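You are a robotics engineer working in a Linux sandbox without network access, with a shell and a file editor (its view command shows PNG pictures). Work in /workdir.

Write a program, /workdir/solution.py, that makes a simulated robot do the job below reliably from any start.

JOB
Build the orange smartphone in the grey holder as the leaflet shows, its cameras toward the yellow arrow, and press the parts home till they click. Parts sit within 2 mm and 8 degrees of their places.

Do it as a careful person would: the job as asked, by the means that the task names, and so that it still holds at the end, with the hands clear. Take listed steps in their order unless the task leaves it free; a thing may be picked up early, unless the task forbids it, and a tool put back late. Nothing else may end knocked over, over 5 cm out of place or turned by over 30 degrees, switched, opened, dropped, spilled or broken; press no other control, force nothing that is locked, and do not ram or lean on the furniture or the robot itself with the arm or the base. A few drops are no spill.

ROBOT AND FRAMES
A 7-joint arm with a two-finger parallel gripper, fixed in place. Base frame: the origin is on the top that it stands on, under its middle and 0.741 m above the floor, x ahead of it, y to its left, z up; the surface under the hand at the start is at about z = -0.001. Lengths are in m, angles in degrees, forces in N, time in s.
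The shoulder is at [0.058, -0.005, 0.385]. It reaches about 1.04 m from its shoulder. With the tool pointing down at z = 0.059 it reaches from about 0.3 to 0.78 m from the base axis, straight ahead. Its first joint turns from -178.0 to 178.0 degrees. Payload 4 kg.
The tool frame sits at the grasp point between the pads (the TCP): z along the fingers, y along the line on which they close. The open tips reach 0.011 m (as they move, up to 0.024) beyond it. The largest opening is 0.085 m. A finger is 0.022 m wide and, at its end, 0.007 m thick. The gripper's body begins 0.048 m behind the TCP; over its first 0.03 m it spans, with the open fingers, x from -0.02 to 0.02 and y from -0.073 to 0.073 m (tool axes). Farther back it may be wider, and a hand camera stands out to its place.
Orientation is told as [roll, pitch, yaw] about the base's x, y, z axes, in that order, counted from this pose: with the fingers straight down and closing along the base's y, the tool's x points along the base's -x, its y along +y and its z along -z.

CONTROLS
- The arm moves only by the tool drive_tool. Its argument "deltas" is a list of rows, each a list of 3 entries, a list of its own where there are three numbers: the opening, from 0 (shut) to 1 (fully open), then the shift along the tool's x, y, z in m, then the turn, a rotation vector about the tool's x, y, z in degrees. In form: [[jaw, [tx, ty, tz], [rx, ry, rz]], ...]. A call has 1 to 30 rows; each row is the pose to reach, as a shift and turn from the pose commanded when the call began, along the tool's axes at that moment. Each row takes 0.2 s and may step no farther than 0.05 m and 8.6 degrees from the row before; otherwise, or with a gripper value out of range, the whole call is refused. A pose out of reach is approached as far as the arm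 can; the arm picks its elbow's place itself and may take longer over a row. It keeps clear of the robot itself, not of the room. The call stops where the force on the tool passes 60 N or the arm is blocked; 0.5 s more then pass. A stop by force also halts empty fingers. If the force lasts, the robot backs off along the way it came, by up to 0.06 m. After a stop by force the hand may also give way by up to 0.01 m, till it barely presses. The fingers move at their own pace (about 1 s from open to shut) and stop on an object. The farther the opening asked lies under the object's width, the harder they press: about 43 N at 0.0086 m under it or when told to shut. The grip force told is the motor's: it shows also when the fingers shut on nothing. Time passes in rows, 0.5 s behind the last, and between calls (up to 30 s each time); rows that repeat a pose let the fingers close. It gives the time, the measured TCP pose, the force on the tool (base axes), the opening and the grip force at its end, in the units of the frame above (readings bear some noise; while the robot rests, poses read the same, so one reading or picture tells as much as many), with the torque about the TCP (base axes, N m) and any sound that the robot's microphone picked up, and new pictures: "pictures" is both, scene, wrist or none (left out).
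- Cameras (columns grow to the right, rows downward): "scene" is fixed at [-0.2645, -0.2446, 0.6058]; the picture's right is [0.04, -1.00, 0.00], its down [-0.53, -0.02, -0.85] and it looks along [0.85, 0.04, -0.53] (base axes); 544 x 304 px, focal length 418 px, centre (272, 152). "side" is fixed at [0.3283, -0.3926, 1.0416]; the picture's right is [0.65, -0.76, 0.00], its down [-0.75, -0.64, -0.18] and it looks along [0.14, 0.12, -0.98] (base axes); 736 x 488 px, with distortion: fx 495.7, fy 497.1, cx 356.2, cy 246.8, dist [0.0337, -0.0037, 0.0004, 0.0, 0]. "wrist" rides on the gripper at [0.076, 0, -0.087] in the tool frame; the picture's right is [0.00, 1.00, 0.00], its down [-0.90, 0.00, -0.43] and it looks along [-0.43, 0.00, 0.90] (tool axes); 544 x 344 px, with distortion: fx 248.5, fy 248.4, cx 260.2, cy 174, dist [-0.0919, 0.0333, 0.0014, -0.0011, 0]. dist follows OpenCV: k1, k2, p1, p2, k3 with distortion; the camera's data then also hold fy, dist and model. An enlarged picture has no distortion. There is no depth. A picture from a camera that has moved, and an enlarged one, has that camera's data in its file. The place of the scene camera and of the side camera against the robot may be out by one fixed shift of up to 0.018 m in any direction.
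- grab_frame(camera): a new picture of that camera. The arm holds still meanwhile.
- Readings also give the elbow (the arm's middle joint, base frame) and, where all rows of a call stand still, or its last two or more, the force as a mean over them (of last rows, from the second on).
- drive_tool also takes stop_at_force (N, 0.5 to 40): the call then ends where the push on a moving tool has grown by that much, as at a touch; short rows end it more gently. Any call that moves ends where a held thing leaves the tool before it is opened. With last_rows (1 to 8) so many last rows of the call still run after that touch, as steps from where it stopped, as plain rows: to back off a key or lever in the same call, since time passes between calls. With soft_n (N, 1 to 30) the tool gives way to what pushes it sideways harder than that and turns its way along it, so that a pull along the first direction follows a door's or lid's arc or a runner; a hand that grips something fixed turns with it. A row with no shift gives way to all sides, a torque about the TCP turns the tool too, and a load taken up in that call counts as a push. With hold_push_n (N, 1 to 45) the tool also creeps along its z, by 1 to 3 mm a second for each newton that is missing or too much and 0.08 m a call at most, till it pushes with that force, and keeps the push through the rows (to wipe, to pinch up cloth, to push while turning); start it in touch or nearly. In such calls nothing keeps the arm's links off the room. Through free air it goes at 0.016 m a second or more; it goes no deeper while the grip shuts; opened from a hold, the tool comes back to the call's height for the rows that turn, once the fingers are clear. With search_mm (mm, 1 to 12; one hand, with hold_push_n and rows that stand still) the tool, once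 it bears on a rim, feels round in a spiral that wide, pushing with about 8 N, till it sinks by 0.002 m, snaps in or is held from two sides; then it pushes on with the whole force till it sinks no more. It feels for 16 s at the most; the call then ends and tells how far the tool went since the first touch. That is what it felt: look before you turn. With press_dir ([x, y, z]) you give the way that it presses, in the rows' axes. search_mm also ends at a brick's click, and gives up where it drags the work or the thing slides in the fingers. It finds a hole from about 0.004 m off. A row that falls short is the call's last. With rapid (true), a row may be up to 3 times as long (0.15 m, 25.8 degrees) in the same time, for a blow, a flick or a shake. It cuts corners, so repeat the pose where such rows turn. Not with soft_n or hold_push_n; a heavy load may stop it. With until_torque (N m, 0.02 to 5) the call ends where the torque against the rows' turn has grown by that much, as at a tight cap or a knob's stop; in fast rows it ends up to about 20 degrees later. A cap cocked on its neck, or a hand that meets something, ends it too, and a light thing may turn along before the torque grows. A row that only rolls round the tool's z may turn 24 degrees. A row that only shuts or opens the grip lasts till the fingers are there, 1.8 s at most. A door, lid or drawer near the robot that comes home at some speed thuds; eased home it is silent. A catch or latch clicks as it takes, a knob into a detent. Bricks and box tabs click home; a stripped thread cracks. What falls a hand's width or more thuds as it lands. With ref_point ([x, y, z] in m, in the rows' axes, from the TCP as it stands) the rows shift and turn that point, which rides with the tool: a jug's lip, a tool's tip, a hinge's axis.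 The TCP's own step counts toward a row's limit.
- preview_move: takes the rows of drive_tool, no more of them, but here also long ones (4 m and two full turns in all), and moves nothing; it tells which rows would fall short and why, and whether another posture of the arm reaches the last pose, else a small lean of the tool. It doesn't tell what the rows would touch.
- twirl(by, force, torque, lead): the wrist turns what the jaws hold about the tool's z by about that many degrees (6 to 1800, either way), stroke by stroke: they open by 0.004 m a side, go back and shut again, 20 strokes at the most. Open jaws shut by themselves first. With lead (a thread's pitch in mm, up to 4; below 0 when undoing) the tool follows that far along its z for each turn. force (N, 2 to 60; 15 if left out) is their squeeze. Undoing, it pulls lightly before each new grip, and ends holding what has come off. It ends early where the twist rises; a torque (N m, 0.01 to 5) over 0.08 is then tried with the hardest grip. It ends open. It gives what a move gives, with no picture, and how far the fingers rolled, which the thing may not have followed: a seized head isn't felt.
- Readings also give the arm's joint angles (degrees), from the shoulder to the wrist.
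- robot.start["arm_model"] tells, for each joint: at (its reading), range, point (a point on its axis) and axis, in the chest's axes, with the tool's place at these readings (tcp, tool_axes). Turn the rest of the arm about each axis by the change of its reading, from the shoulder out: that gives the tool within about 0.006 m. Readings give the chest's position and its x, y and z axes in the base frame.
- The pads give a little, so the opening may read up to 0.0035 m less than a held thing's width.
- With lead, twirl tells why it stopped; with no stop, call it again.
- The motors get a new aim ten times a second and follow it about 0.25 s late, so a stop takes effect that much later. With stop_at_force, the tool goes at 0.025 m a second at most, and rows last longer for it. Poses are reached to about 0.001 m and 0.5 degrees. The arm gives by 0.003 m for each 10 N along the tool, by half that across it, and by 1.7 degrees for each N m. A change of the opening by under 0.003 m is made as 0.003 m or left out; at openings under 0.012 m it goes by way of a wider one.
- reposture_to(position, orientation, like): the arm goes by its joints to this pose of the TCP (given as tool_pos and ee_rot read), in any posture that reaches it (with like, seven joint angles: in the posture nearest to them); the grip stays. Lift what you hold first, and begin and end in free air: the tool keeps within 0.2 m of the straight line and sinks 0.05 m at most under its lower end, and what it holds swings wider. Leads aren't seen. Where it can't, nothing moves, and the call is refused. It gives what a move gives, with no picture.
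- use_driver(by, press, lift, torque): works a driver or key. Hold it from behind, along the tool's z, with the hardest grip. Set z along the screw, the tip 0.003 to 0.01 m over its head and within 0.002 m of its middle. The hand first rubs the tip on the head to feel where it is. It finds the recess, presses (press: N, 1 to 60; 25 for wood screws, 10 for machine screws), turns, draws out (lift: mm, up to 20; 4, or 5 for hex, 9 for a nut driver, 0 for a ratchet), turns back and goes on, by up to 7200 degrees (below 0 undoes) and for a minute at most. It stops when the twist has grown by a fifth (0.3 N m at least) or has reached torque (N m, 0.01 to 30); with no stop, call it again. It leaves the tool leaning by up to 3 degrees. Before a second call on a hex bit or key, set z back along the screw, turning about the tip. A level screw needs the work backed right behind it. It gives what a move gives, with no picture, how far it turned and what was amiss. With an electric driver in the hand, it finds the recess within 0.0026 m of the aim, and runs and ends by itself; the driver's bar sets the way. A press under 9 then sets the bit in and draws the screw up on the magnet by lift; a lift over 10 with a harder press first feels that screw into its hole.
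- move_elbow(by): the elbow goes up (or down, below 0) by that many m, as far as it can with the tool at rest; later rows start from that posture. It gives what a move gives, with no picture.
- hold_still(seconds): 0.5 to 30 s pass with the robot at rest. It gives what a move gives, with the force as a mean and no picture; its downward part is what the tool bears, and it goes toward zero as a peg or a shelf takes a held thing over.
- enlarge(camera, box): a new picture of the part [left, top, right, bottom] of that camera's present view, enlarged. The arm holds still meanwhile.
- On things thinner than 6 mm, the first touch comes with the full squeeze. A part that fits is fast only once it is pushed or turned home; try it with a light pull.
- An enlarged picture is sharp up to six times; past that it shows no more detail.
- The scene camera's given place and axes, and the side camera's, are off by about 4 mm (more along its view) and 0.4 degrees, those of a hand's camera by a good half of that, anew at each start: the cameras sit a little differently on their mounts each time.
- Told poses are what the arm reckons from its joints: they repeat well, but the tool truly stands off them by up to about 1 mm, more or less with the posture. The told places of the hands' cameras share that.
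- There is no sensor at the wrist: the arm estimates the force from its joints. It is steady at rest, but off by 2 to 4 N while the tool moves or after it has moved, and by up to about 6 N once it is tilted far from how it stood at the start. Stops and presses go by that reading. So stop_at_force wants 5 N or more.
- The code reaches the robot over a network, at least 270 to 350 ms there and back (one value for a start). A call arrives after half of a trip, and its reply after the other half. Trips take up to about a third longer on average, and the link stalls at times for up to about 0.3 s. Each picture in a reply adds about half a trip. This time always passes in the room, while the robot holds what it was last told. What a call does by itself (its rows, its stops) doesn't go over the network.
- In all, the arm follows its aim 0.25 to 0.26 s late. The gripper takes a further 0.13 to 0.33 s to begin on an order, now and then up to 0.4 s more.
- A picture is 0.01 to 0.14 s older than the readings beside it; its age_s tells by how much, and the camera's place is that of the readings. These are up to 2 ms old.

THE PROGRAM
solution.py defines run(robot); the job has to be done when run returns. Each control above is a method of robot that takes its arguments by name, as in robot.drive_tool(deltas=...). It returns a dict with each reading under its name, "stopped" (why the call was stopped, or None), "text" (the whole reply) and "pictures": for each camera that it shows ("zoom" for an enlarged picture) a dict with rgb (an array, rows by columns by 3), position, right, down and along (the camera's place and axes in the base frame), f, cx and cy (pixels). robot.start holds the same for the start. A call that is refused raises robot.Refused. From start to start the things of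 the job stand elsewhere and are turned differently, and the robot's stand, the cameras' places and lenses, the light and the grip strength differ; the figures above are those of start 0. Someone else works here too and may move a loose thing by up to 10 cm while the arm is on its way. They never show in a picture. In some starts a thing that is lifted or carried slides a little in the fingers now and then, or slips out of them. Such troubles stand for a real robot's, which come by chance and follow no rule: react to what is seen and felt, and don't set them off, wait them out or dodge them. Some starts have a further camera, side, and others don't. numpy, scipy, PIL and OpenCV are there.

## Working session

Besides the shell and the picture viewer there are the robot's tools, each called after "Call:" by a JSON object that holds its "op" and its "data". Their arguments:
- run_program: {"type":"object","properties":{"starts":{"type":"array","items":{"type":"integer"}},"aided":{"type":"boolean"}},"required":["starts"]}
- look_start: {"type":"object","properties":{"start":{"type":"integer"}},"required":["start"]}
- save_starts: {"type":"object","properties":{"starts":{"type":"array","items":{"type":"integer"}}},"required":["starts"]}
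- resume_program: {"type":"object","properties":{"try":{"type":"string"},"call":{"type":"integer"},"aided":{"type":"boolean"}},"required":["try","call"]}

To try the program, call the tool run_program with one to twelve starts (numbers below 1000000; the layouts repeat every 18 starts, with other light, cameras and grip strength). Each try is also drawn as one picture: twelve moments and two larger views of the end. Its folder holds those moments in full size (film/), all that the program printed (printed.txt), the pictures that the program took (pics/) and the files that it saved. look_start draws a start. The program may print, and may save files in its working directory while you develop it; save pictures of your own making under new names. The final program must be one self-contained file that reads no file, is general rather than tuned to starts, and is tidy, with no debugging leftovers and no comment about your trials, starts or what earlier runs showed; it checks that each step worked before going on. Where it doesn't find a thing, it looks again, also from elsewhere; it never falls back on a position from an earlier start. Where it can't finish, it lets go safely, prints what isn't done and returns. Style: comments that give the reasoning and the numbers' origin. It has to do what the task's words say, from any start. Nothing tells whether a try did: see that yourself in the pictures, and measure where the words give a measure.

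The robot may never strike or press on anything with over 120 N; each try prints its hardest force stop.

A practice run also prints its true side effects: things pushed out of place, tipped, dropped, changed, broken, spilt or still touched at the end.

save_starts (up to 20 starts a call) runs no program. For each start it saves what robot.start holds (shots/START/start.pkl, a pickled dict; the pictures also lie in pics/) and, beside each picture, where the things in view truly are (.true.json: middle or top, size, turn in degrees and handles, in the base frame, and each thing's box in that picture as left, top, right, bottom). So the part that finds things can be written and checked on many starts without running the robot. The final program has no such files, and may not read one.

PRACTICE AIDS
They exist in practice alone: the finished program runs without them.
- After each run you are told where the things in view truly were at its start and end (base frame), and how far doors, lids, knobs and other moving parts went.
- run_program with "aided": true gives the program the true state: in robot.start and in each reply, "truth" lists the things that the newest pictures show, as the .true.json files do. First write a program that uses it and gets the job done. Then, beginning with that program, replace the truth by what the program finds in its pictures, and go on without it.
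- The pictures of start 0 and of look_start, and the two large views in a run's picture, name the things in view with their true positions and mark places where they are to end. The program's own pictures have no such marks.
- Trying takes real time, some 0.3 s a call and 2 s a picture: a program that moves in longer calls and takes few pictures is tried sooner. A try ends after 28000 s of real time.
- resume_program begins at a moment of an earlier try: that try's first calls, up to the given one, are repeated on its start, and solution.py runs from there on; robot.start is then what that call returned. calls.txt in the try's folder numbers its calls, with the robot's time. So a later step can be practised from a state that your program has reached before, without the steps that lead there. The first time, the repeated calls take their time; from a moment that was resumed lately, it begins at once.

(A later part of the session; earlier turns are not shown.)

```bash
cd /workdir && cat src/5_bench.py
```

```text
# ----------------------------------------------------------------- the bench

MAT, STAND = 3.8, 7.0  # a mat's thickness, and the height of the stands that carry the parts on it
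SURVEY = 310.0  # the TCP's height for looking round, above the leaflets
CARRY = 72.0  # the TCP's height above the table on the way, clear of the finished phone
LIKELY, SURE = 0.45, 0.7  # the least score of a thing that is partly hidden, and the most that another thing gets
TILE = 130.0  # so much of the table shows the smallest part well enough in one picture
CELL, REACH = 1.5, 800  # the size of a cell in the map of the table, and how many there are to each side
FLAT = (2, 2, 0.01, 0.1, 0.1, 5)  # how far off the pose of a level thing at a known height may be
AFAR = (4, 4, 1.5, 0.1, 0.1, 5)  # the same for a level thing seen from high up, whose size tells little of its height
LEVEL = (4, 4, 4, 0.1, 0.1, 5)  # the same for a level thing seen from close by
FREE = (6, 6, 6, 8, 8, 5)  # the same for a thing that lies anyhow
# Points on the outside of the hand and its camera, and of the wrist behind them, in the tool's axes.
HULL = np.array([(93, 0, -93), (80, 25, -85), (80, -25, -85), (-51, 0, -78), (45, 0, -150), (-45, 0, -150)]
                + [(0, side * y, z) for side in (1, -1) for y, z in ((45, -20), (70, -55), (45, -150))])
WRIST = np.array([(0, y, z) for y in (-55, 55) for z in (-230, -310, -390)])
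# What a wide view shows at a pixel: bare table; that or the kit's mats; that or anything that they surround.
BARE, FLOORING, LOW = range(3)


def floor_masks(view):
    """The table is the commonest colour with little red in it; the mats have still less."""
    tint = hue(cv2.blur(view.rgb, (3, 3)))[0]
    cool = tint[(tint[..., 0] < -0.1) & (tint[..., 1] > tint[..., 2] + 0.08)]
    table = np.median(cool, axis=0) if len(cool) else np.array([-0.3, 0.2, 0.1])
    bare = (norm(tint - table, axis=2) < 0.11).astype(np.uint8)
    plain = cv2.morphologyEx(bare | (tint[..., 0] < table[0]), cv2.MORPH_OPEN, np.ones((5, 5)))
    return cv2.medianBlur(bare, 3), cv2.morphologyEx(plain, cv2.MORPH_CLOSE, np.ones((19, 19))), binary_fill_holes(plain)


class Bench:
    """Finds things, and keeps track of where they are and where there is room."""

    def __init__(self, robot, arm):
        self.robot, self.arm = robot, arm
        self.at = {}  # the latest pose of each thing whose place is known
        self.last = {}  # where each lost part was last
        self.fallen = set()  # the parts that may not be face up
        self.shapes = {}  # the shape that each part shows
        self.stands = {}  # boxes round the stands that parts were taken from
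        self.mirages = []  # (part, pose) where a closer look did not find it
        self.overviews = []  # (wide view, its three masks)
        self.table = 0.0
        self.mats = np.zeros((2 * REACH + 1,) * 2)  # a map of the table; positive where the latest views show a mat

    def shape(self, part):
        return self.shapes.get(part, part)

    def note(self, part, shape, T):
        """The kit is laid out the way round that it goes in, so of like turns the one nearest to the holder's is taken."""
        askew = yaw_of(T) - yaw_of(self.at[HOLDER])
        if shape.folds:
            turn = wrap(askew, 360 / shape.folds) - askew
        else:  # a round part that leans is to be taken across its level diameter
            turn = np.degrees(np.arctan2(T[2, 1], T[2, 0])) if tilt_of(T) > 10 else -askew * (shape is part)
        self.at[part], self.shapes[part] = T @ level(yaw=turn), shape

    def lose(self, part, T):
        self.at.pop(part, None)
        self.last[part] = T

    def find_holder(self):
        """The fixed cameras suggest where the holder is and the hand's camera confirms it."""
        def suggestions():
            for camera in sorted(set(self.robot.start["pictures"]) - {"wrist"}):
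                view = View(self.robot.grab_frame(camera=camera)["pictures"][camera])
                yield from (s.T for s in spot(view, HOLDER, level(450, 0, self.table), 850)[:2] if s.score > 0.3)
            for bearing, distance in itertools.product((0, -40, 40, -80, 80), (400, 650)):
                yield level(yaw=bearing) @ level(distance, 0, self.table)

        for guess in suggestions():
            for sighting in spot(self.oversee(guess[:3, 3]), HOLDER, guess, 250, spread=(5, 5, 10, 0.1, 0.1, 5)):
                if sighting.score > 0.5:
                    self.at[HOLDER], self.table = flattened(sighting.T), sighting.T[2, 3]
                    return
        raise Trouble("the holder is not in sight")

    def oversee(self, point):
        """Takes a wide view from high above a point, or from as near to that as the arm gets."""
        arm = self.arm
        out = point[:2] - arm.shoulder[:2]
        place = arm.shoulder[:2] + out * np.clip(norm(out), 300, 670) / norm(out)
        arm.jaw = 0
        arm.travel(arm.upright(*place, SURVEY, np.copysign(90, arm.joints[6])), SURVEY)
        view = arm.look()
        self.chart(view)
        return view

    def chart(self, view):
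        masks = floor_masks(view)
        self.overviews.append((view, masks))
        mats = cv2.morphologyEx((masks[FLOORING] > masks[BARE]).astype(np.uint8), cv2.MORPH_OPEN,
                                cv2.getStructuringElement(cv2.MORPH_ELLIPSE, (13, 13)))
        (column, row), n = (view.T[:2, 3] / CELL).astype(int), 220
        points = lattice(level(column * CELL, row * CELL), n, CELL, self.table + MAT / 2)
        votes = cv2.remap(2.0 * mats - 1, view.pixels(points).astype(np.float32), None, cv2.INTER_LINEAR)
        window = self.mats[REACH + row - n:REACH + row + n + 1, REACH + column - n:REACH + column + n + 1]
        window += 0.6 * view.shows(points) * (votes - window)

    def tiles(self, near, half):
        """Enlarged pictures of the table round the holder, outward from `near`, each with the pose of its middle."""
        tiles = carry(self.at[HOLDER], [(x * TILE, y * TILE, 0) for x in range(-3, 4) for y in (-2, -1, 0, 1)])
        tiles = [near] + [t for t in tiles if norm(t[:2] - near[:2]) > 30]
        while tiles:
            # The hand stays where it is for as long as that gives a good view of some tile.
            offsets = abs(carry(inv(self.arm.T), tiles))
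            handy = (offsets[:, 0] < 55) & (offsets[:, 1] < 210) & (self.arm.T[2, 3] > SURVEY - 10)
            k = np.argmin(norm(tiles - near, axis=1) - 1000 * handy)
            tile = tiles.pop(k)
            if not handy[k]:
                try:
                    self.oversee(tile)
                except Trouble as trouble:
                    print(f"{trouble}; looking elsewhere")
                    continue
            middle = level(*tile[:2], self.table + 6, yaw_of(self.arm.T))
            yield self.arm.look(carry(middle, [(x, y, 0) for x in (-half, half) for y in (-half, half)])), middle

    def survey(self, parts):
        """Looks over the table until each of the parts has been seen clearly."""
        best = dict.fromkeys(sorted(parts, key=lambda part: -part.size.prod()), LIKELY)
        half = TILE / 2 + 20 + 0.7 * min(part.size.max() for part in parts)
        for view, middle in self.tiles(self.at[HOLDER][:3, 3], half):
            for sighting in (s for part in best if best[part] < SURE for s in spot(view, part, middle, half + 15, spread=AFAR)):
                part, z = sighting.shape, np.clip(sighting.T[2, 3], self.table, self.table + MAT + STAND)
                T = view.slide(flattened(sighting.T), z)
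                # Screws, pockets and chips look like small parts, and these like each other.
                unsure = [p for p in parts if best[p] < SURE or p.size.max() < 30]
                if not self.may_lie_at(T, LOW) or part.size.max() < 30 and not self.vacant(T[:3, 3], 0, *unsure):
                    continue
                rivals = [p for p in parts if p is part or p in self.at and apart(self.at[p], T) < 6]
                score, bar = sighting.seen_in(view), max(best[p] for p in rivals)
                if score < max(bar - 0.1, 0.3) or bar > 0.85:
                    continue
                close = self.arm.look(carry(T, part.corners(16)))
                score = max([s.seen_in(close) for s in spot(close, part, T, 5, 8, AFAR)], default=0)
                if score > bar:
                    for rival in rivals:
                        best[rival] = LIKELY
                        self.at.pop(rival, None)
                    best[part] = score
                    self.note(part, part, T)
            if min(best.values()) >= SURE:
                return

    def may_lie_at(self, T, layer):
        """Rules out the pictures on the leaflets, and with FLOORING also other people's things."""
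        return self.seen_against(T[None, :3, 3], layer).max() > 0 or apart(T, self.at[HOLDER]) < 100

    def credit(self, part, shape, T):
        """How far a sighting is to be believed, going by where it is."""
        # The top of another thing may look like the part; any patch of one colour may look like its plain back.
        patches = [(P @ level(face.x, face.y), face.w * face.h) for thing, P in self.at.items()
                   if thing is not part and apart(T, P) < 100 and (thing in (HOLDER, FRAME) or not self.covered(thing))
                   for face in (thing.faces[:1] if shape is part and thing is not HOLDER else thing.faces)]
        if shape is not part:
            patches += [(P @ level(*np.add(low, high) / 2), np.subtract(high, low)[:2].prod()) for P, low, high in self.fixtures()]
        twin = any(apart(T, P) < 5 and 0.35 < area / shape.size.prod() < 2 for P, area in patches)
        misled = sum(p is part and apart(T, P) < 5 for p, P in self.mirages)
        return self.may_lie_at(T, LOW if shape is part else FLOORING) * 0.55 ** twin * 0.85 ** misled

    def search(self, part):
        """Finds a lost part, however it lies. What might be it is enlarged and read, outward from where it was."""
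        near, half = self.last.get(part, self.at[HOLDER]), TILE / 2 + 12 + 0.7 * part.size.max()
        best, read = Sighting(0.4, None, None), []
        self.fallen.add(part)
        for k, (view, middle) in enumerate(self.tiles(near[:3, 3], half)):
            on_holder = apart(middle, self.at[HOLDER]) < half + 60
            hints = [s.T for z in (0, BED)[:1 + on_holder] for shape in [part] + part.overturned
                     for s in spot(view, shape, raised(middle, z), half + 15, spread=AFAR)
                     if s.score > (0.25 if shape is part else 0.45) and self.credit(part, shape, self.land(view, s.T)) > 0.6]
            hints += [T for T in blobs(view, part, middle, half) if apart(T, self.at[HOLDER]) > 30
                      and self.credit(part, part.overturned[0], self.land(view, T)) > 0.6 and self.vacant(T[:3, 3], 2, HOLDER)]
            for T in [self.land(view, T) for T in hints]:
                if best.score < 0.65 and not any(apart(T, P) < 6 for P in read):
                    read.append(T)
                    close = self.arm.look(carry(T, part.corners(16)))
                    for sighting in self.readings(part, close, T, 6 + part.size.max() / 8):
                        P = self.land(close, flattened(sighting.T))
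                        score = sighting.score * self.credit(part, sighting.shape, P) * (1 - apart(P, near) / 2000)
                        if score > best.score:
                            best = Sighting(score, P, sighting.shape)
            if best.score > (0.65 if k < 4 else 0.55):
                break
        if best.T is None:
            raise Trouble(f"the {part.name} is not in sight")
        self.note(part, part, best.T)  # how it lies is left to a closer look
        if best.shape is part and best.score > SURE:
            self.fallen.discard(part)

    def land(self, view, T):
        """Moves a pose along the line of sight onto whatever is known to be there."""
        ray = np.array([view.slide(T, self.table + z) for z in np.arange(36.5, -1, -1)])
        return ray[np.argmax(self.depths(ray[:, :3, 3], None) > 0)]

    def readings(self, part, view, T, radius):
        """How a part may lie within `radius` of T, going by one picture; the likeliest way comes first."""
        low = flattened(self.land(view, T))
        heights = {3 * round(z / 3) for z in (T[2, 3], low[2, 3], self.table + MAT + STAND)}
        flat = [view.slide(flattened(T), z) for z in heights]
        leaning = [raised(low, 4) @ level(yaw=yaw) @ pose(turn=(0, tilt, 0)) for yaw in range(0, 360, 45)
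                   for tilt in (20, 40, 58) if np.sin(np.radians(tilt)) * part.size.min() < BED]
        found = []
        # A plain shape also fits the outline of the part face up, so it has to fit much better.
        ways = [([part], flat + [T] * int(tilt_of(T) > 3), FREE, 1), ([part], leaning, FREE, 0.9),
                (part.overturned[:1], flat, FREE, 0.8), (part.overturned[1:], flat, LEVEL, 0.78)]
        for shapes, guesses, spread, weight in ways if part in self.fallen else ways[:2]:
            if not any(s.score > SURE and s.shape is part for s in found):
                found += [Sighting(s.score * weight, s.T, shape) for shape in shapes for guess in guesses
                          for s in spot(view, shape, guess, radius, spread=spread)[:1]
                          if shape is not part or part not in self.fallen or shows_face(view, part, s.T)]
        return sorted((s for s in found if s.score > LIKELY), key=lambda s: -s.score)

    def examine(self, part):
        """Measures a loose part from close by, however it lies and whatever it lies on; returns the view."""
        arm, T = self.arm, self.at[part]
        self.lose(part, T)
        view = arm.look(carry(T, part.corners(16)))
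        found = self.readings(part, view, T, 16)
        if not found:
            self.mirages.append((part, T))
            raise Trouble(f"the {part.name} is not where it was")
        T, shape = found[0].T, found[0].shape
        if shape is part and tilt_of(T) > 10 and part.size.max() < 30:
            # In one picture a small thing's tilt looks like its mirror image; a second picture tells them apart.
            here = arm.T
            arm.move(arm.within_reach(pose(45 * flattened(here)[:3, 0]) @ here))
            views = [view, arm.look(carry(T, part.corners(16)))]
            arm.move(here)
            T = max((fit(part, views, s.T, FREE, 2) for s in found[:8] if s.shape is part), key=lambda f: f[1])[0]
        if shape is not part:  # a bare outline tells little of the distance
            T = flattened(fit(shape, [view], self.land(view, flattened(T)), FLAT, 2)[0])
        # The tilt of a small thing is uncertain: it counts only if it lifts a corner noticeably.
        elif np.ptp(carry(T, shape.corners())[::2, 2]) < 1.5 or tilt_of(T) < 1.5:
            T = flattened(fit(shape, [view], flattened(T), LEVEL)[0])
            T = view.slide(T, max(T[2, 3], self.table))
            self.fallen.discard(part)
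        if shape in part.overturned[1:]:
            T, shape = on_side(view, part, shape, T), part
        self.note(part, shape, T)
        return view

    def fixtures(self):
        return [(self.at[HOLDER], low, high) for low, high in HOLDER_BOXES] + list(self.stands.values())

    def covered(self, part):
        return self.overlap(carry(self.at[part], [(0, 0, part.height)]), part) > 0

    def depths(self, points, but):
        """How far each point would have to rise to be clear of the table, the mats and all things but one."""
        column, row = np.clip(points[:, :2] / CELL + REACH + 0.5, 0, 2 * REACH).astype(int).T
        depths = self.table + MAT * (self.mats[row, column] > 0) - points[:, 2]
        boxes = self.fixtures() + [self.shape(thing).box(T, 0.3) for thing, T in self.at.items() if thing not in (HOLDER, but)]
        span = norm(np.ptp(points, axis=0)) + 110
        for T, low, high in boxes:
            if norm(T[:2, 3] - points[0, :2]) < span:
                q = carry(inv(T), points)
                over = ((q[:, :2] > low[:2]) & (q[:, :2] < high[:2])).all(1) & (tilt_of(T) < 50 or q[:, 2] > low[2])
                sunk = T is self.at.get(FRAME) and np.max([face.depth(q[over]) for face in FRAME.faces[2:]], 0) > 1
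                depths[over] = np.maximum(depths[over], high[2] - (RIM - FLOOR) * sunk - q[over, 2])
        return depths

    def overlap(self, points, but):
        return self.depths(points, but).max()

    def vacant(self, points, margin, *but):
        """Whether points, seen from above, are `margin` clear of all known things but some."""
        return np.all([(abs(carry(inv(flattened(T)), points)[..., :2]) > self.shape(thing).size / 2 + margin).any(-1)
                       for thing, T in self.at.items() if thing not in but], 0)

    def seen_against(self, points, layer):
        """For each wide view, 1 where it shows a point against that layer, -1 against anything else, 0 if not at all."""
        votes = []
        for view, masks in self.overviews:
            column, row = np.moveaxis(np.clip(view.pixels(points), 0, view.shape - 1).round().astype(int), -1, 0)
            votes.append(view.shows(points) * (2 * masks[layer][row, column].astype(int) - 1))
        return np.array(votes)

    def bare(self, points, but=None):
        return (self.seen_against(points, BARE).sum(0) > 0) & self.vacant(points, 3, but)

    def doubts(self, T):
        """How many points of the hand would be where the camera has not seen through to the table."""
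        return (self.seen_against(carry(T, HULL), LOW).max(0) < 1).sum()

    def roomy(self, T, but):
        """Whether a hand that leans far has only low things under it, and only flooring where it comes close."""
        points = carry(T, np.vstack([HULL, WRIST]))
        below, heights = points * (1, 1, 0) + (0, 0, self.table), points[:, 2] - self.table
        return (((self.seen_against(below, LOW).max(0) > 0) | (heights > 280))
                & ((self.seen_against(below, FLOORING).max(0) > 0) | (heights > 50))
                & (self.bare(below, but) | (heights > MAT + STAND + 10))).all()
```

```bash
cd /workdir && sed -n 1,290p src/6_job.py
```

```text
# ------------------------------------------------------------------- the job

PLAY = 2.5  # between a part and each open pad
BITE = 4.2  # with less of a part's side between them, the chamfered tips tend to ride up over it
SQUEEZE = 9.0  # an opening so far under a part's width gives the full grip
LEANS = sorted([*range(-20, 20, 4), *range(20, 61, 5)], key=abs)  # the camera is on the high side above 0
OVER = (65, -57)  # the utmost leans at which the hand's body, and its camera, still clear the table


class Grip:
    """A way to hold a part.

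    The pads close along the y axis of `origin`, a pose in the part's axes. The hand is shifted along
    the pads and leant about that axis. The tips' lowest corner is `foot` above the origin.
    """

    def __init__(self, width, origin, shift, lean, foot, side=BITE):
        self.width, self.origin, self.shift, self.lean, self.side = width, origin, shift, lean, side
        angle, tip = np.radians(abs(lean)) + 1e-9, fingertip(width)
        # Leaning pads meet the part only on either side of their low corner; that stretch is centred.
        ahead, behind = min((side - foot) / np.tan(angle), 2 * PAD * np.cos(angle)), (side - foot) * np.tan(angle)
        middle = np.sign(lean) * (PAD * np.cos(angle) + (behind - ahead) / 2)
        self.T = origin @ pose((shift - middle, 0, foot + PAD * np.sin(angle)), (0, lean, 0)) @ DOWN @ level(z=-tip)
        # The fingers' outline as (distance from the pad, height above the tip), from gripping to open.
        play, half = PLAY * (width > 0), PAD + 0.8 * (abs(lean) < 15)
        outline = [(0.5, 0.9), (1.4, 0), (2.6, 0), (3.8, 0)] + [
            (u + play, h) for u, h in ((3.8, 0), (5.4, 1.6), (7, 3.2), (10, 10), (17, 25))]
        self.points = carry(self.T, [(x, s * (width / 2 + u), tip - h) for u, h in outline for s in (1, -1)
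                                     for x in np.linspace(-half, half, 12)])

    def bite(self, edge):
        """How deep between the pads some 3 mm of an edge lie; its points are 1 mm apart."""
        x, _, z = carry(inv(self.T), edge).T
        inside = (PAD - abs(x)) * (1 if abs(self.lean) > 30 else 9)  # a pad that leans far bites with its side
        return np.sort(np.minimum(fingertip(self.width) - z, inside + 1.4 * (inside > 0)))[-4]


def handles(shape, face, T):
    """The four ways to grip a face of a shape that lies at T, each for a hand that stands as upright as it can.

    Yields the grip's origin, the width, the length, the height, and points along the top edge.
    """
    for yaw in (0, 90, 180, 270):
        length, width = (face.h, face.w) if yaw % 180 else (face.w, face.h)
        middle, top = level(face.x, face.y, 0, yaw), min(face.z + 0.3 + shape.legs * bool(yaw % 180), shape.height)
        righted = pose(turn=(0, np.degrees(np.arctan2(*(T @ middle)[2, [0, 2]])), 0))
        x, _, z = carry(inv(righted), [(u * length / 2, 0, v) for u in (-1, 1) for v in (0, top)]).T
        straight = max(length / 2 - face.r, 1.5)
        edge = carry(middle, [(u, 0, top) for u in np.linspace(-straight, straight, int(2 * straight) + 1)])
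        yield middle @ righted @ pose((x.mean(), 0, z.min())), width, length, np.ptp(z), edge


@dataclass
class Hold:
    """A part in the hand, and what is to become of it."""
    part: Model
    grip: Grip
    release: float  # the hand's lean if the part is laid aside
    direct: bool = False  # whether it can go straight to its seat
    T: np.ndarray = None  # its pose in the tool's axes


class Job:
    def __init__(self, robot):
        self.arm = Arm(robot)
        self.bench = Bench(robot, self.arm)
        self.at = self.bench.at
        self.hold = None
        self.built, self.clicked = [], []  # the steps that are done, and those of them that a catch holds
        self.tried = []  # the hand's poses in the latest grips, as long as they fail

    def seat(self, step):
        return self.at[step.base] @ step.seat

    def travel(self, goal):
        self.arm.travel(goal, self.bench.table + CARRY)

    def above(self, T):
        return raised(T, max(self.bench.table + CARRY - T[2, 3], 12))

    def reaches(self, T):
        """Whether the arm gets to a pose and above it, short of the wrist's stops at 175 and 117 degrees."""
        arm, above = self.arm, self.above(T)
        return min(arm.leeway(T), arm.leeway(above)) > 4 and abs(arm.twist(T)) < 168 and arm.bend(above) < 105

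    def feel(self, T, doubt):
        """Touches down with the shut fingers on a surface within `doubt` of the tips' pose T; returns its height."""
        arm = self.arm
        arm.jaw = 0
        self.travel(raised(T @ DOWN, fingertip(0) + doubt + 2))
        if not arm.touch(2 * doubt + 8):
            raise Trouble("there is nothing under the fingers")
        return arm.T[2, 3] - fingertip(0)

    def prepare(self):
        """Finds the work, the true place of the hand's camera, and the holder's height."""
        arm, bench = self.arm, self.bench
        bench.find_holder()
        bench.survey([FRAME])
        if FRAME not in self.at:
            bench.search(FRAME)
        # The shut fingers stand out against the frame, and show where the camera sits on the hand.
        self.travel(arm.within_reach(arm.upright(*self.at[FRAME][:2, 3], bench.table + CARRY)))
        sides = np.array([[0, 0, 1, PAD], [1, 0, 0, 0], [0, 1, 0, 3.6], [0, 0, 0, 1.0]])
        view = arm.look(carry(arm.T @ sides, FINGERS.corners(8)))
        view.boxes = []
        sightings = spot(view, FINGERS, arm.T @ sides, 8, 0, (4, 4, 4, 0.01, 0.01, 0.01))
        if not sightings:
            raise Trouble("the camera does not make out the fingers")
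        arm.mount = pose(sides[:3, 3] - (inv(arm.T) @ sightings[0].T)[:3, 3]) @ arm.mount
        # The fingers are too small to tell the camera's distance well. The frame tells it, once it is touched.
        bench.examine(FRAME)
        height = self.feel(level(*carry(self.at[FRAME], (0, 0, FLOOR)), yaw_of(arm.T)), 4) - FLOOR
        arm.rise(12)
        bench.examine(FRAME)
        ray = sides[:3, 3] - arm.mount[:3, 3]
        arm.mount = pose(ray / ray[2] * (self.at[FRAME][2, 3] - height)) @ arm.mount
        bench.table = self.feel(arm.upright(*carry(self.at[HOLDER], (0, 0, BED))) @ DOWN, 12) - BED
        self.at[HOLDER][2, 3] = bench.table
        arm.move(arm.within_reach(raised(arm.T, 110) @ level(-30)))
        sightings = spot(arm.look(), HOLDER, self.at[HOLDER], 20, 10, FLAT)
        if not sightings or sightings[0].score < 0.4:
            raise Trouble("the holder is not where it seemed")
        self.at[HOLDER] = flattened(sightings[0].T)
        bench.survey([step.part for step in STEPS[1:]])

    def grips(self, part, leans):
        """The ways to take a part as it lies, each with the first of `leans` that works, and their costs."""
        arm, bench, T, shape = self.arm, self.bench, self.at[part], self.bench.shape(part)
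        ground = carry(T, shape.corners())[:, 2].min()
        on_stand = ground > bench.table + MAT + 2.5 and bench.vacant(T[:3, 3], 0, *(set(self.at) - {HOLDER}))
        # Off its stand the port board is too thin for the tips, and is taken by the sides of its socket.
        face = shape.faces[1 if shape is PORT_BOARD and not on_stand and tilt_of(T) < 8 else 0]
        for origin, width, length, side, edge in handles(shape, face, T):
            if tilt_of(T @ origin) > 40 or face is PORT_BOARD.faces[1] and width != face.w:
                continue
            within = max(length / 2 - face.r - PAD, PAD - length / 2, 5.5)
            shifts = {s * shift for shift in (0, within / 2, within, length / 2 - face.r + PAD - 4.5) for s in (1, -1)}
            for shift, foot in itertools.product(shifts, {np.clip(side - BITE, -1.7, limit) for limit in (0.3, side)}):
                for lean in leans if width < OPEN - 10 else ():
                    grip = Grip(width, origin, shift, lean, foot, side)
                    hand, points = T @ grip.T, carry(T, grip.points)
                    if lean and foot > 0.3 or not self.reaches(hand):
                        continue
                    lift = max(bench.overlap(points, part), ground - STAND * on_stand - points[:, 2].min(),
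                               (shape.height_at(grip.points) - grip.points[:, 2]).max(), 0)
                    bite, doubts = grip.bite(edge - lift * T[2, :3]), bench.doubts(hand)
                    if bite > 1.6 and doubts < 7 and bench.overlap(carry(hand, HULL), part) - lift < -2:
                        failed = sum(apart(hand, P) < 3 and abs(yaw_of(inv(hand) @ P)) < 20 for P in self.tried)
                        yield grip, (0.3 * abs(shift) / within + 2 * (abs(shift) > within) + abs(shift) / 40
                                     + abs(lean - leans[0]) / 8 + tilt_of(T @ origin) / 6 + 0.3 * (foot > 0.3)
                                     + 3 * max(BITE - bite, 0) + lift / 10 + 0.4 * doubts + 2 * failed
                                     + min(abs(arm.twist(hand) - arm.twist(arm.T)), 90) / 200)
                        break

    def plan(self, step):
        """The best way to take a part, or None if it is out of reach as it lies."""
        arm, bench, part, options = self.arm, self.bench, step.part, []
        T, shape = self.at[part], bench.shape(part)
        there = raised(self.seat(step), max(step.proud, min(step.mouth, 1.4)) + 0.4)
        for grip, cost in self.grips(part, LEANS):
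            flat = np.degrees(np.arctan2(grip.T[2, 0], -grip.T[2, 2]))
            if tilt_of(T) > 50:  # it is tipped far enough to topple, from the pads' lower corner
                options.append((cost + np.sign(flat) * (grip.shift / 5 - 1), Hold(part, grip, np.clip(flat, -52, 55))))
            options.append((cost + 14, Hold(part, grip, np.clip(flat, -25, max(grip.lean, 25)))))
            if shape is part and tilt_of(T) < 0.5 and abs(grip.lean) <= 12 and self.reaches(there @ grip.T):
                drop = max(bench.overlap(carry(there, grip.points), part), 0)
                swing = abs(arm.twist(there @ grip.T) - arm.twist(T @ grip.T))
                options.append((cost + 1.5 * drop + 0.4 * bench.doubts(there @ grip.T) + swing / 600,
                                Hold(part, grip, grip.lean, direct=True)))
        # A part on its face is taken by a hand that leans one way, and let go leaning the other way.
        # That brings it only a little past the vertical, so it is turned end over end, and topples best if slender.
        for grip, cost in self.grips(part, OVER[:1]) if shape is part.overturned[0] else ():
            if bench.roomy(T @ grip.T, part):
                stout = part.height / part.size.prod() * grip.width
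                options.append((cost - grip.shift / 5 + 15 * stout - 6 + abs(arm.twist(T @ grip.T)) / 60,
                                Hold(part, grip, OVER[1])))
        return min(options, key=lambda option: option[0])[1] if options else None

    def swing(self, part):
        """Draws the near end of a far part round, so that a leaning hand can take it by its sides."""
        arm, T = self.arm, flattened(self.at[part])
        if part.size[0] > part.size[1]:
            T = T @ level(yaw=90)
        width, length = sorted(part.size)
        across, along, _ = np.sign(carry(inv(T), arm.shoulder))
        start = level(*carry(T, (-across * (width / 2 + 18), along * 0.38 * length, 0)))
        poses = (start @ Grip(0, level(yaw=arm.heading(start @ DOWN)), 0, lean, 16, 16).T for lean in LEANS)
        goal = next((P for P in poses if self.reaches(raised(P, -16))), None)
        if goal is None:
            self.bench.mirages.append((part, T))
        else:
            arm.jaw = 0
            self.travel(goal)
            arm.touch(26)
            arm.rise(4.5)  # the first 2.5 mm only unload the joints
            arm.drive(line(arm.T, pose(T[:3, 0] * across * (16 + 0.3 * length)) @ arm.T, 4), stop_at_force=12)
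            arm.move(self.above(arm.T))
        self.bench.lose(part, T)

    def drag_out(self, part):
        """Drags a part that the fingers cannot get round to the most open ground near it."""
        arm, bench, T, shape = self.arm, self.bench, self.at[part], self.bench.shape(part)
        corners = carry(T, shape.corners(-2))
        foot = level(*corners.mean(0)[:2], corners[:, 2].min() + 1.2)
        corners[:, 2] = foot[2, 3]
        around = lattice(foot, 6, (part.size.max() / 2 + 12) / 6).reshape(-1, 3)
        self.tried, ways = [], []
        bench.mirages.append((part, T))
        self.put_finger_on(part, raised(foot, np.ptp(carry(T, shape.corners())[:, 2]) - 1.2 - part.height), 15)
        for yaw in range(0, 360, 15):
            for shift in carry(level(yaw=yaw), [(far, 0, 0) for far in range(10, 121, 5)]):
                crowding = (bench.depths(around + shift, part) > 0).mean()
                blocked = (bench.depths(corners + shift, part) > 0).mean()
                ways.append((crowding + blocked + norm(shift) / 500 + (arm.leeway(pose(shift) @ arm.T) < 10), *shift))
                if blocked > 0.3:
                    break
        shift, start = pose(min(ways)[1:]), raised(arm.T, -1.5)
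        bench.lose(part, shift @ T)
        arm.drive([start, start] + line(start, shift @ start, 5), rest=1, stop_at_force=12)
        arm.rise(20)

    def approach(self, step):
        """Goes above a part until a look from there confirms the way to take it; returns that way and the view."""
        arm, bench, part, view = self.arm, self.bench, step.part, None
        for k in range(10):
            if part not in self.at:
                bench.search(part)
            hold = self.plan(step)
            if hold is None and norm(arm.wrist(arm.upright(*self.at[part][:3, 3]))) > arm.spans[1] - 30:
                self.swing(part)
                continue
            if view and (hold is None or len(self.tried) > 2):
                self.drag_out(part)
                view = None
                continue
            goal = self.above(self.at[part] @ hold.grip.T if hold else arm.upright(*self.at[part][:3, 3]))
            if hold and view and arm.is_at(goal, 16):
                return hold, view
            arm.jaw = min(hold.grip.width + 30, OPEN) if hold else OPEN  # out of the camera's way
            self.travel(goal)
            T, shape = self.at[part], bench.shape(part)
            view = bench.examine(part)
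            moved = abs(carry(inv(T) @ self.at[part], shape.corners()) - shape.corners()).max()
            if hold and k > 1 and bench.shape(part) is shape and moved < k + 1:  # two ways may be equally good
                return hold, view
        raise Trouble(f"there is no way to take the {part.name}")

    def pick(self, step):
        arm, bench, part = self.arm, self.bench, step.part
        hold, view = self.approach(step)
        T, shape, grip = self.at[part], bench.shape(part), hold.grip
        points = carry(T, grip.points)
        ground = points[:, 2].min() + bench.overlap(points, part)
        start = raised(T @ grip.T, max(ground - points[:, 2].min(), 0) + 4)
        arm.jaw = grip.width + 2 * PLAY
        arm.follow(line(arm.T, raised(start, grip.side + 4)) + [raised(start, grip.side + 2), raised(start, grip.side - 1), start])
        # The camera is vague about heights, so the open fingers feel for the ground, unless a loose part is there.
        if bench.vacant(points, 0, part, HOLDER, *(done.part for done in self.built)).all() and arm.touch(STAND + 14):
            tips = carry(arm.T, [(x, y * (arm.opening / 2 + 2.6), fingertip(arm.opening))
                                 for x in (-PAD, PAD) for y in (-1, 1)])[:, 2]
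            ground = min(tips.mean(), tips.min() + 0.2)
        stand = ground + STAND - part.legs * (shape is part)  # legs hang over a stand
        under_tips = max(shape.height_at(grip.points).max(), 0)
        height = min(ground - under_tips, stand, T[2, 3] + bench.overlap(carry(T, shape.corners(-1)[::2]), part),
                     key=lambda z: abs(z - T[2, 3]) + 2 * (z not in (ground - under_tips, stand)))
        sink = 0
        if tilt_of(T) < 0.5 and abs(height - T[2, 3]) < (2.5 if shape is part else 6):
            T = self.at[part] = flattened(fit(shape, [view], view.slide(T, height), FLAT)[0])
            if height == stand:
                half = np.append(part.size * (0.3, 0.4) + 0.4, 0)  # a stand is 0.6 by 0.8 of its part
                bench.stands.setdefault(part, (raised(T, ground + STAND - height), -half, half))
        else:
            hold.direct, sink = False, 8  # its pose is too uncertain: it is taken low down, and laid flat first
        lift = ground - carry(T, grip.points)[:, 2].min() + 0.1
        arm.settle(raised(T @ grip.T, max(lift, -sink)), carry(inv(grip.T), shape.corners()), (0.45, 0.45, 0.25))
        hold.T, self.hold = inv(arm.T) @ T, hold
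        self.tried.append(arm.T)
        arm.grip(grip.width + 1.5)
        if under_tips:  # tips that bear down ride up less readily over the rounded socket
            arm.rise(-4)
        arm.grip(grip.width - SQUEEZE)
        if abs(arm.opening - grip.width + 0.3) > 1.4:
            raise Trouble(f"the fingers missed the {part.name}")
        arm.drive([raised(arm.T, 2), raised(arm.T, 5)] + line(raised(arm.T, 5), self.above(arm.T), 10))
        del self.at[part], self.tried[:]

    def check_hold(self, view):
        """Measures how the part sits in the hand. The pads centre it, but it may slide along them."""
        arm, hold = self.arm, self.hold
```

```bash
cd /workdir && sed -n 290,560p src/6_job.py
```

```text
        arm, hold = self.arm, self.hold
        planned = inv(hold.grip.T)
        guess = arm.T @ planned @ flattened(hold.grip.T @ hold.T)
        for sighting in spot(view, hold.part, guess, 5, 3, (2, 2, 0.01, 0.5, 0.5, 2)):
            T = inv(arm.T) @ sighting.T
            if sighting.score > 0.3 and abs(T[1, 3] - planned[1, 3]) < 1 and arm.opening > hold.grip.width - 2:
                hold.T = T
                return
        raise Trouble(f"the {hold.part.name} does not sit in the fingers")

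    def let_go(self):
        arm, hold = self.arm, self.hold
        self.at[hold.part], self.hold = arm.T @ hold.T, None
        arm.grip(hold.grip.width + 2 * PLAY - 1)
        # A part that is tipped topples toward the hand, which therefore backs off along the fingers.
        back = hold.grip.side + 9 + hold.part.size.max() / 2 * (tilt_of(arm.T) > 45)
        arm.drive(line(arm.T, arm.T @ level(z=-back) if tilt_of(arm.T) > 45 else raised(arm.T, back), 10))

    def can_turn_over(self, T):
        """Whether a hand that leans all the way could take something from about T."""
        hands = (T @ Grip(0, np.eye(4), shift, OVER[0], 0).T for shift in (-10, 10))
        return all(self.reaches(hand) and self.bench.roomy(hand, None) for hand in hands)

    def lay_aside(self):
        """Lays the held part on bare table, where the hand can take it again as it likes."""
        arm, bench, hold, part = self.arm, self.bench, self.hold, self.hold.part
        hand = pose(turn=(0, hold.release, 0)) @ DOWN
        corners = carry(hand @ hold.T, bench.shape(part).corners())
        body = np.vstack([carry(inv(hold.grip.T), hold.grip.points), HULL + (0, 0, 3)])
        extent = np.ptp(corners, axis=0)
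        # It topples from its lowest edge, and then takes up more room on that side.
        fall = np.hypot(extent[0], extent[2]) - extent[0]
        way = np.sign(corners[:, 0].mean() - corners[corners[:, 2].argmin(), 0])
        hand = level(*-corners.mean(0)[:2] - (way * fall / 2, 0), -min(*corners[:, 2], *carry(hand, body)[:, 2])) @ hand
        half = (extent + (fall, 0, 0)) / 2 + (12 if part.size.max() > 80 else 22)
        footprint = lattice(np.eye(4), 7, 1 / 7).reshape(-1, 3) * half
        still_overturned = bench.shape(part) is part.overturned[0] and hold.release != OVER[1]

        def fits(place):
            return (self.reaches(place @ hand) and bench.bare(carry(place, footprint)).all()
                    and (-26 < hold.release < 46 or bench.roomy(place @ hand, None))
                    and (not still_overturned or self.can_turn_over(place)))

        points = carry(self.at[HOLDER], [(x, y, 0) for x in range(-300, 401, 15) for y in range(-300, 141, 15)])
        places = [arm.upright(*point, twist) @ DOWN for point in points[bench.bare(points)]
                  if arm.leeway(raised(arm.upright(*point), 25)) > 25 for twist in range(-125, 126, 25)]
        places.sort(key=lambda place: apart(place, arm.T) + 2 * abs(arm.twist(place @ DOWN) - arm.twist(arm.T)))
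        places = list(itertools.islice(filter(fits, places), 40))
        if not places:
            raise Trouble(f"there is no room to lay the {part.name} down")
        place = min(places, key=lambda place: bench.doubts(place @ hand))
        arm.travel(raised(place @ hand, 6), bench.table + CARRY + fall)
        arm.touch(6 if hold.release == OVER[1] else 16)  # the camera is not to touch
        self.let_go()
        if abs(hold.release - hold.grip.lean) > 40 or tilt_of(self.at[part]) > 5:
            bench.note(part, part, place)  # it has toppled, and how is left to the next look
            bench.fallen.add(part)

    def locate(self, base, view):
        """Measures the thing that a part goes onto, and with it all that is built on it."""
        boxes = view.boxes
        view.boxes = boxes + [step.part.box(self.at[step.part], 0.6) for step in STEPS
                              if step.part in self.at and step.part is not base and step.base in (base, MAIN_BOARD)]
        T, share = fit(base, [view], self.at[base], (1, 1, 0.01, 0.05, 0.05, 1), 1.2)
        view.boxes = boxes
        if share < 0.3 and base is not HOLDER:  # which is screwed down
            raise Trouble(f"the {base.name} is not where it was")
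        self.at[base] = flattened(T)
        for step in self.built:
            if step.part not in (base, FRAME):
                self.at[step.part] = self.seat(step)

    def place(self, step):
        arm, hold, part = self.arm, self.hold, step.part

        def aim():
            there = raised(self.seat(step), step.mouth + 0.55)
            fingers = carry(there @ inv(hold.T) @ inv(hold.grip.T), hold.grip.points)
            return raised(there, max(self.bench.overlap(fingers, part) + 0.35, 0))

        hidden = part is COVER  # it hides the frame, which is therefore measured from beside it
        self.travel(arm.within_reach(raised(aim(), 7) @ inv(hold.T) @ level(0, 75 * hidden, -20 * hidden)))
        if hidden:
            view = arm.look(carry(self.at[step.base], step.base.corners(3)))
            view.boxes.append(part.box(arm.T @ hold.T, 1))
            self.locate(step.base, view)
            arm.move(raised(aim(), 7) @ inv(hold.T))
        for k in range(10):
            view = arm.look(carry(aim(), part.corners(24)))
            self.check_hold(view)
            if not hidden:
                view.boxes.append(part.box(arm.T @ hold.T, 1))
                self.locate(step.base, view)
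            # The seats leave 0.3 mm all round, and the bevels a little more.
            miss = abs(carry(inv(aim()) @ arm.T @ hold.T, part.corners()) - part.corners()).max(0)
            if k and miss[:2].max() < 0.22 + 0.02 * k and miss[2] < 0.6 + 0.1 * k:
                break
            goal, corners, entry = aim() @ inv(hold.T), carry(hold.T, part.corners()), aim()[:3, :3] @ step.entry
            arm.jog(goal, corners, (0.13, 0.13, 0.35), entry)
            arm.settle(goal, corners, (0.3, 0.3, 0.35), entry)
        if step.mouth > 2:
            arm.touch(step.mouth + 5)
        self.let_go()

    def look_down_on(self, thing, T):
        """A picture from almost straight above; the larger the thing, the farther up and aside the fingers go."""
        arm, size = self.arm, thing.size.max()
        arm.jaw = 0
        over = level(*T[:2, 3], self.bench.table + CARRY + 0.55 * max(size - 25, 0), yaw_of(arm.T)) @ DOWN
        if tilt_of(arm.T) > 15 or abs(arm.twist(over)) > 165 or apart(arm.T, over) > 150:
            over = arm.upright(*over[:3, 3], np.clip(arm.twist(arm.T), -120, 120))
        self.travel(arm.within_reach(over @ level(-45)))
        return arm.look(carry(T, thing.corners(max(20 - size / 8, 5))))

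    def inspect(self, step):
        """Measures a part near its seat; returns how far its middle, and its worst corner, are from their places."""
        part, seat = step.part, self.seat(step)
        view = self.look_down_on(part, seat)
        sightings = spot(view, part, raised(seat, max(step.proud, 0.5)), 10, 25, FLAT)
        if not sightings or sightings[0].score < LIKELY:
            self.at[part] = seat
            self.bench.examine(part)
            raise Trouble(f"the {part.name} does not lie flat at its seat")
        self.bench.note(part, part, flattened(sightings[0].T))
        if part is not COVER:
            self.locate(step.base, view)
        miss = inv(self.seat(step)) @ self.at[part]
        return norm(miss[:2, 3]), abs(carry(miss, part.corners()) - part.corners())[:, :2].max()

    def put_finger_on(self, part, T, turns=90):
        """Touches the middle of a part that lies at about T; returns how much higher it truly lies."""
        arm, top = self.arm, FLOOR if part is FRAME else part.height
        grips = [Grip(0, level(yaw=yaw), shift, 0, top) for yaw in range(0, 360, turns) for shift in (0, -3.5, 3.5, -7, 7)]
        grip = min(grips, key=lambda g: (
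            100 * (not self.reaches(T @ g.T)) + 5 * max(self.bench.overlap(carry(T, g.points), part) + 1.9, 0)
            + abs(g.shift) / 20 + abs(arm.twist(T @ g.T) - arm.twist(arm.T)) / 200))
        return self.feel(raised(T @ grip.T @ DOWN, -fingertip(0)), 3) - T[2, 3] - top

    def nudge(self, step, wiggle):
        """Drags a part to its seat under a fingertip, which bears on it with about 4 N more than a touch."""
        arm, T = self.arm, self.at[step.part]
        self.put_finger_on(step.part, T)
        seat, start = self.seat(step), raised(arm.T, -1.5)
        end = raised(seat, T[2, 3] - seat[2, 3]) @ inv(T) @ start
        circle = [level(0.9 * np.cos(t), 0.9 * np.sin(t)) @ end for t in np.repeat(np.linspace(0, 2 * np.pi, 7), 2)]
        arm.drive([start, start] + line(start, end, 0.7, 2)[:22] + [end], rest=1)
        if wiggle:
            arm.drive(circle + [end])
        arm.rise(12)

    def press(self, step):
        """Presses a part home with the shut fingers; returns whether it lay all the way down."""
        arm, part, seat, clicks = self.arm, step.part, self.seat(step), self.arm.clicks
        proud = self.put_finger_on(part, raised(seat, 1.4)) + 1.4
        start = arm.T
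        if part is FRAME and abs(proud) < 1:
            self.at[FRAME][2, 3] = seat[2, 3] + proud
        for _ in range(13):
            # A catch needs up to 45 N. A part that has dropped in is only made sure of.
            if arm.clicks > clicks or arm.force[2] > (53 if step.proud else 12):
                break
            # The joints give so that the tips drift sideways as they press; each step takes that back.
            drift = start[:2, 3] - arm.T[:2, 3] + arm.force[:2] / 8
            arm.drive([level(*drift, -3 if arm.force[2] < 40 else -2) @ arm.T], rest=1)
        arm.rise(arm.force[2] / 1.75 + 8)
        return proud < 0.6

    def seat_part(self, step):
        """Gets a part that lies at its seat home."""
        arm, clicks, play = self.arm, self.arm.clicks, 1.0 * (step.part is FRAME)
        for k in range(5):
            middle, corner = self.inspect(step)
            if arm.clicks == clicks and middle < 0.8 + play and corner < 1.0 + play and self.press(step):
                break
            if arm.clicks > clicks:
                break
            self.nudge(step, wiggle=k > 0 or middle < 0.8)
        else:
            raise Trouble(f"the {step.part.name} does not go home as it lies")
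        self.built.append(step)
        if arm.clicks > clicks:
            self.clicked.append(step)

    def audit(self):
        """Parts without a catch may have been knocked out of their pockets; those are no longer counted as built."""
        view = self.look_down_on(FRAME, self.at[FRAME])
        for step in self.built[1:]:
            part, seat = step.part, self.seat(step)
            if step in self.clicked or self.bench.covered(part):
                continue
            if not any(s.score > LIKELY and apart(s.T, seat) < 1.2 for s in spot(view, part, seat, 3, 6, FLAT)):
                self.built.remove(step)
                self.seat_part(step)

    def lies_at_seat(self, step):
        miss = inv(self.seat(step)) @ self.at[step.part]
        return norm(miss[:2, 3]) < 9 and abs(yaw_of(miss)) < 25 and step.part not in self.bench.fallen

    def fit_part(self, step):
        lost = step.part not in self.at
        if lost:
            self.bench.search(step.part)
        if not (lost and self.lies_at_seat(step)):
            self.pick(step)
            if not self.hold.direct:
                self.lay_aside()
                return
            self.place(step)
        self.seat_part(step)
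        if step.base in (FRAME, MAIN_BOARD) and step.part is not COVER:
            self.audit()

    def recover(self):
        """Gets the hand empty and clear after a step that went wrong."""
        arm, hold = self.arm, self.hold
        if hold and hold.part in self.at:
            self.hold = None
            arm.grip(hold.grip.width + 2 * PLAY)
        elif hold and (arm.opening < hold.grip.width - 3 or "left the tool" in str(arm.stopped)):
            self.hold = None
            self.bench.lose(hold.part, arm.T @ hold.T)
        arm.move(arm.within_reach(self.above(arm.T)))
        if self.hold:
            self.lay_aside()

    def attempt(self, action, *arguments):
        """Returns whether an action went through; if not, the hand is left clear for the next one."""
        try:
            if self.hold:
                self.recover()
            action(*arguments)
            return True
        except Trouble as trouble:
            print(trouble)
        with contextlib.suppress(Trouble):
            self.recover()
        return False

    def build(self):
        if not any(self.attempt(self.prepare) for _ in range(3)):
            raise Trouble("the work could not be made out")
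        tries = dict.fromkeys(STEPS, 0)
        while len(self.built) < len(STEPS):
            step = next(step for step in STEPS if step not in self.built)
            tries[step] += 1
            if tries[step] > 20:  # turning one part over may take five
                raise Trouble(f"the {step.part.name} does not go in")
            self.attempt(self.fit_part, step)

    def withdraw(self):
        """Sets down whatever is still in the hand, and takes the hand away."""
        arm = self.arm
        if self.hold:
            arm.touch(arm.T[2, 3] - self.bench.table)
            self.let_go()
        arm.move(arm.within_reach(raised(arm.T, max(200 - arm.T[2, 3], 0))))


def run(robot):
    job = Job(robot)
    for stage in (job.build, job.withdraw):
        try:
            stage()
        except Trouble as trouble:
            print(f"Stopping: {trouble}.")
    missing = [step.part.name for step in STEPS if step not in job.built]
    print(f"Not fitted: {', '.join(missing)}." if missing else "The phone is built.")
```

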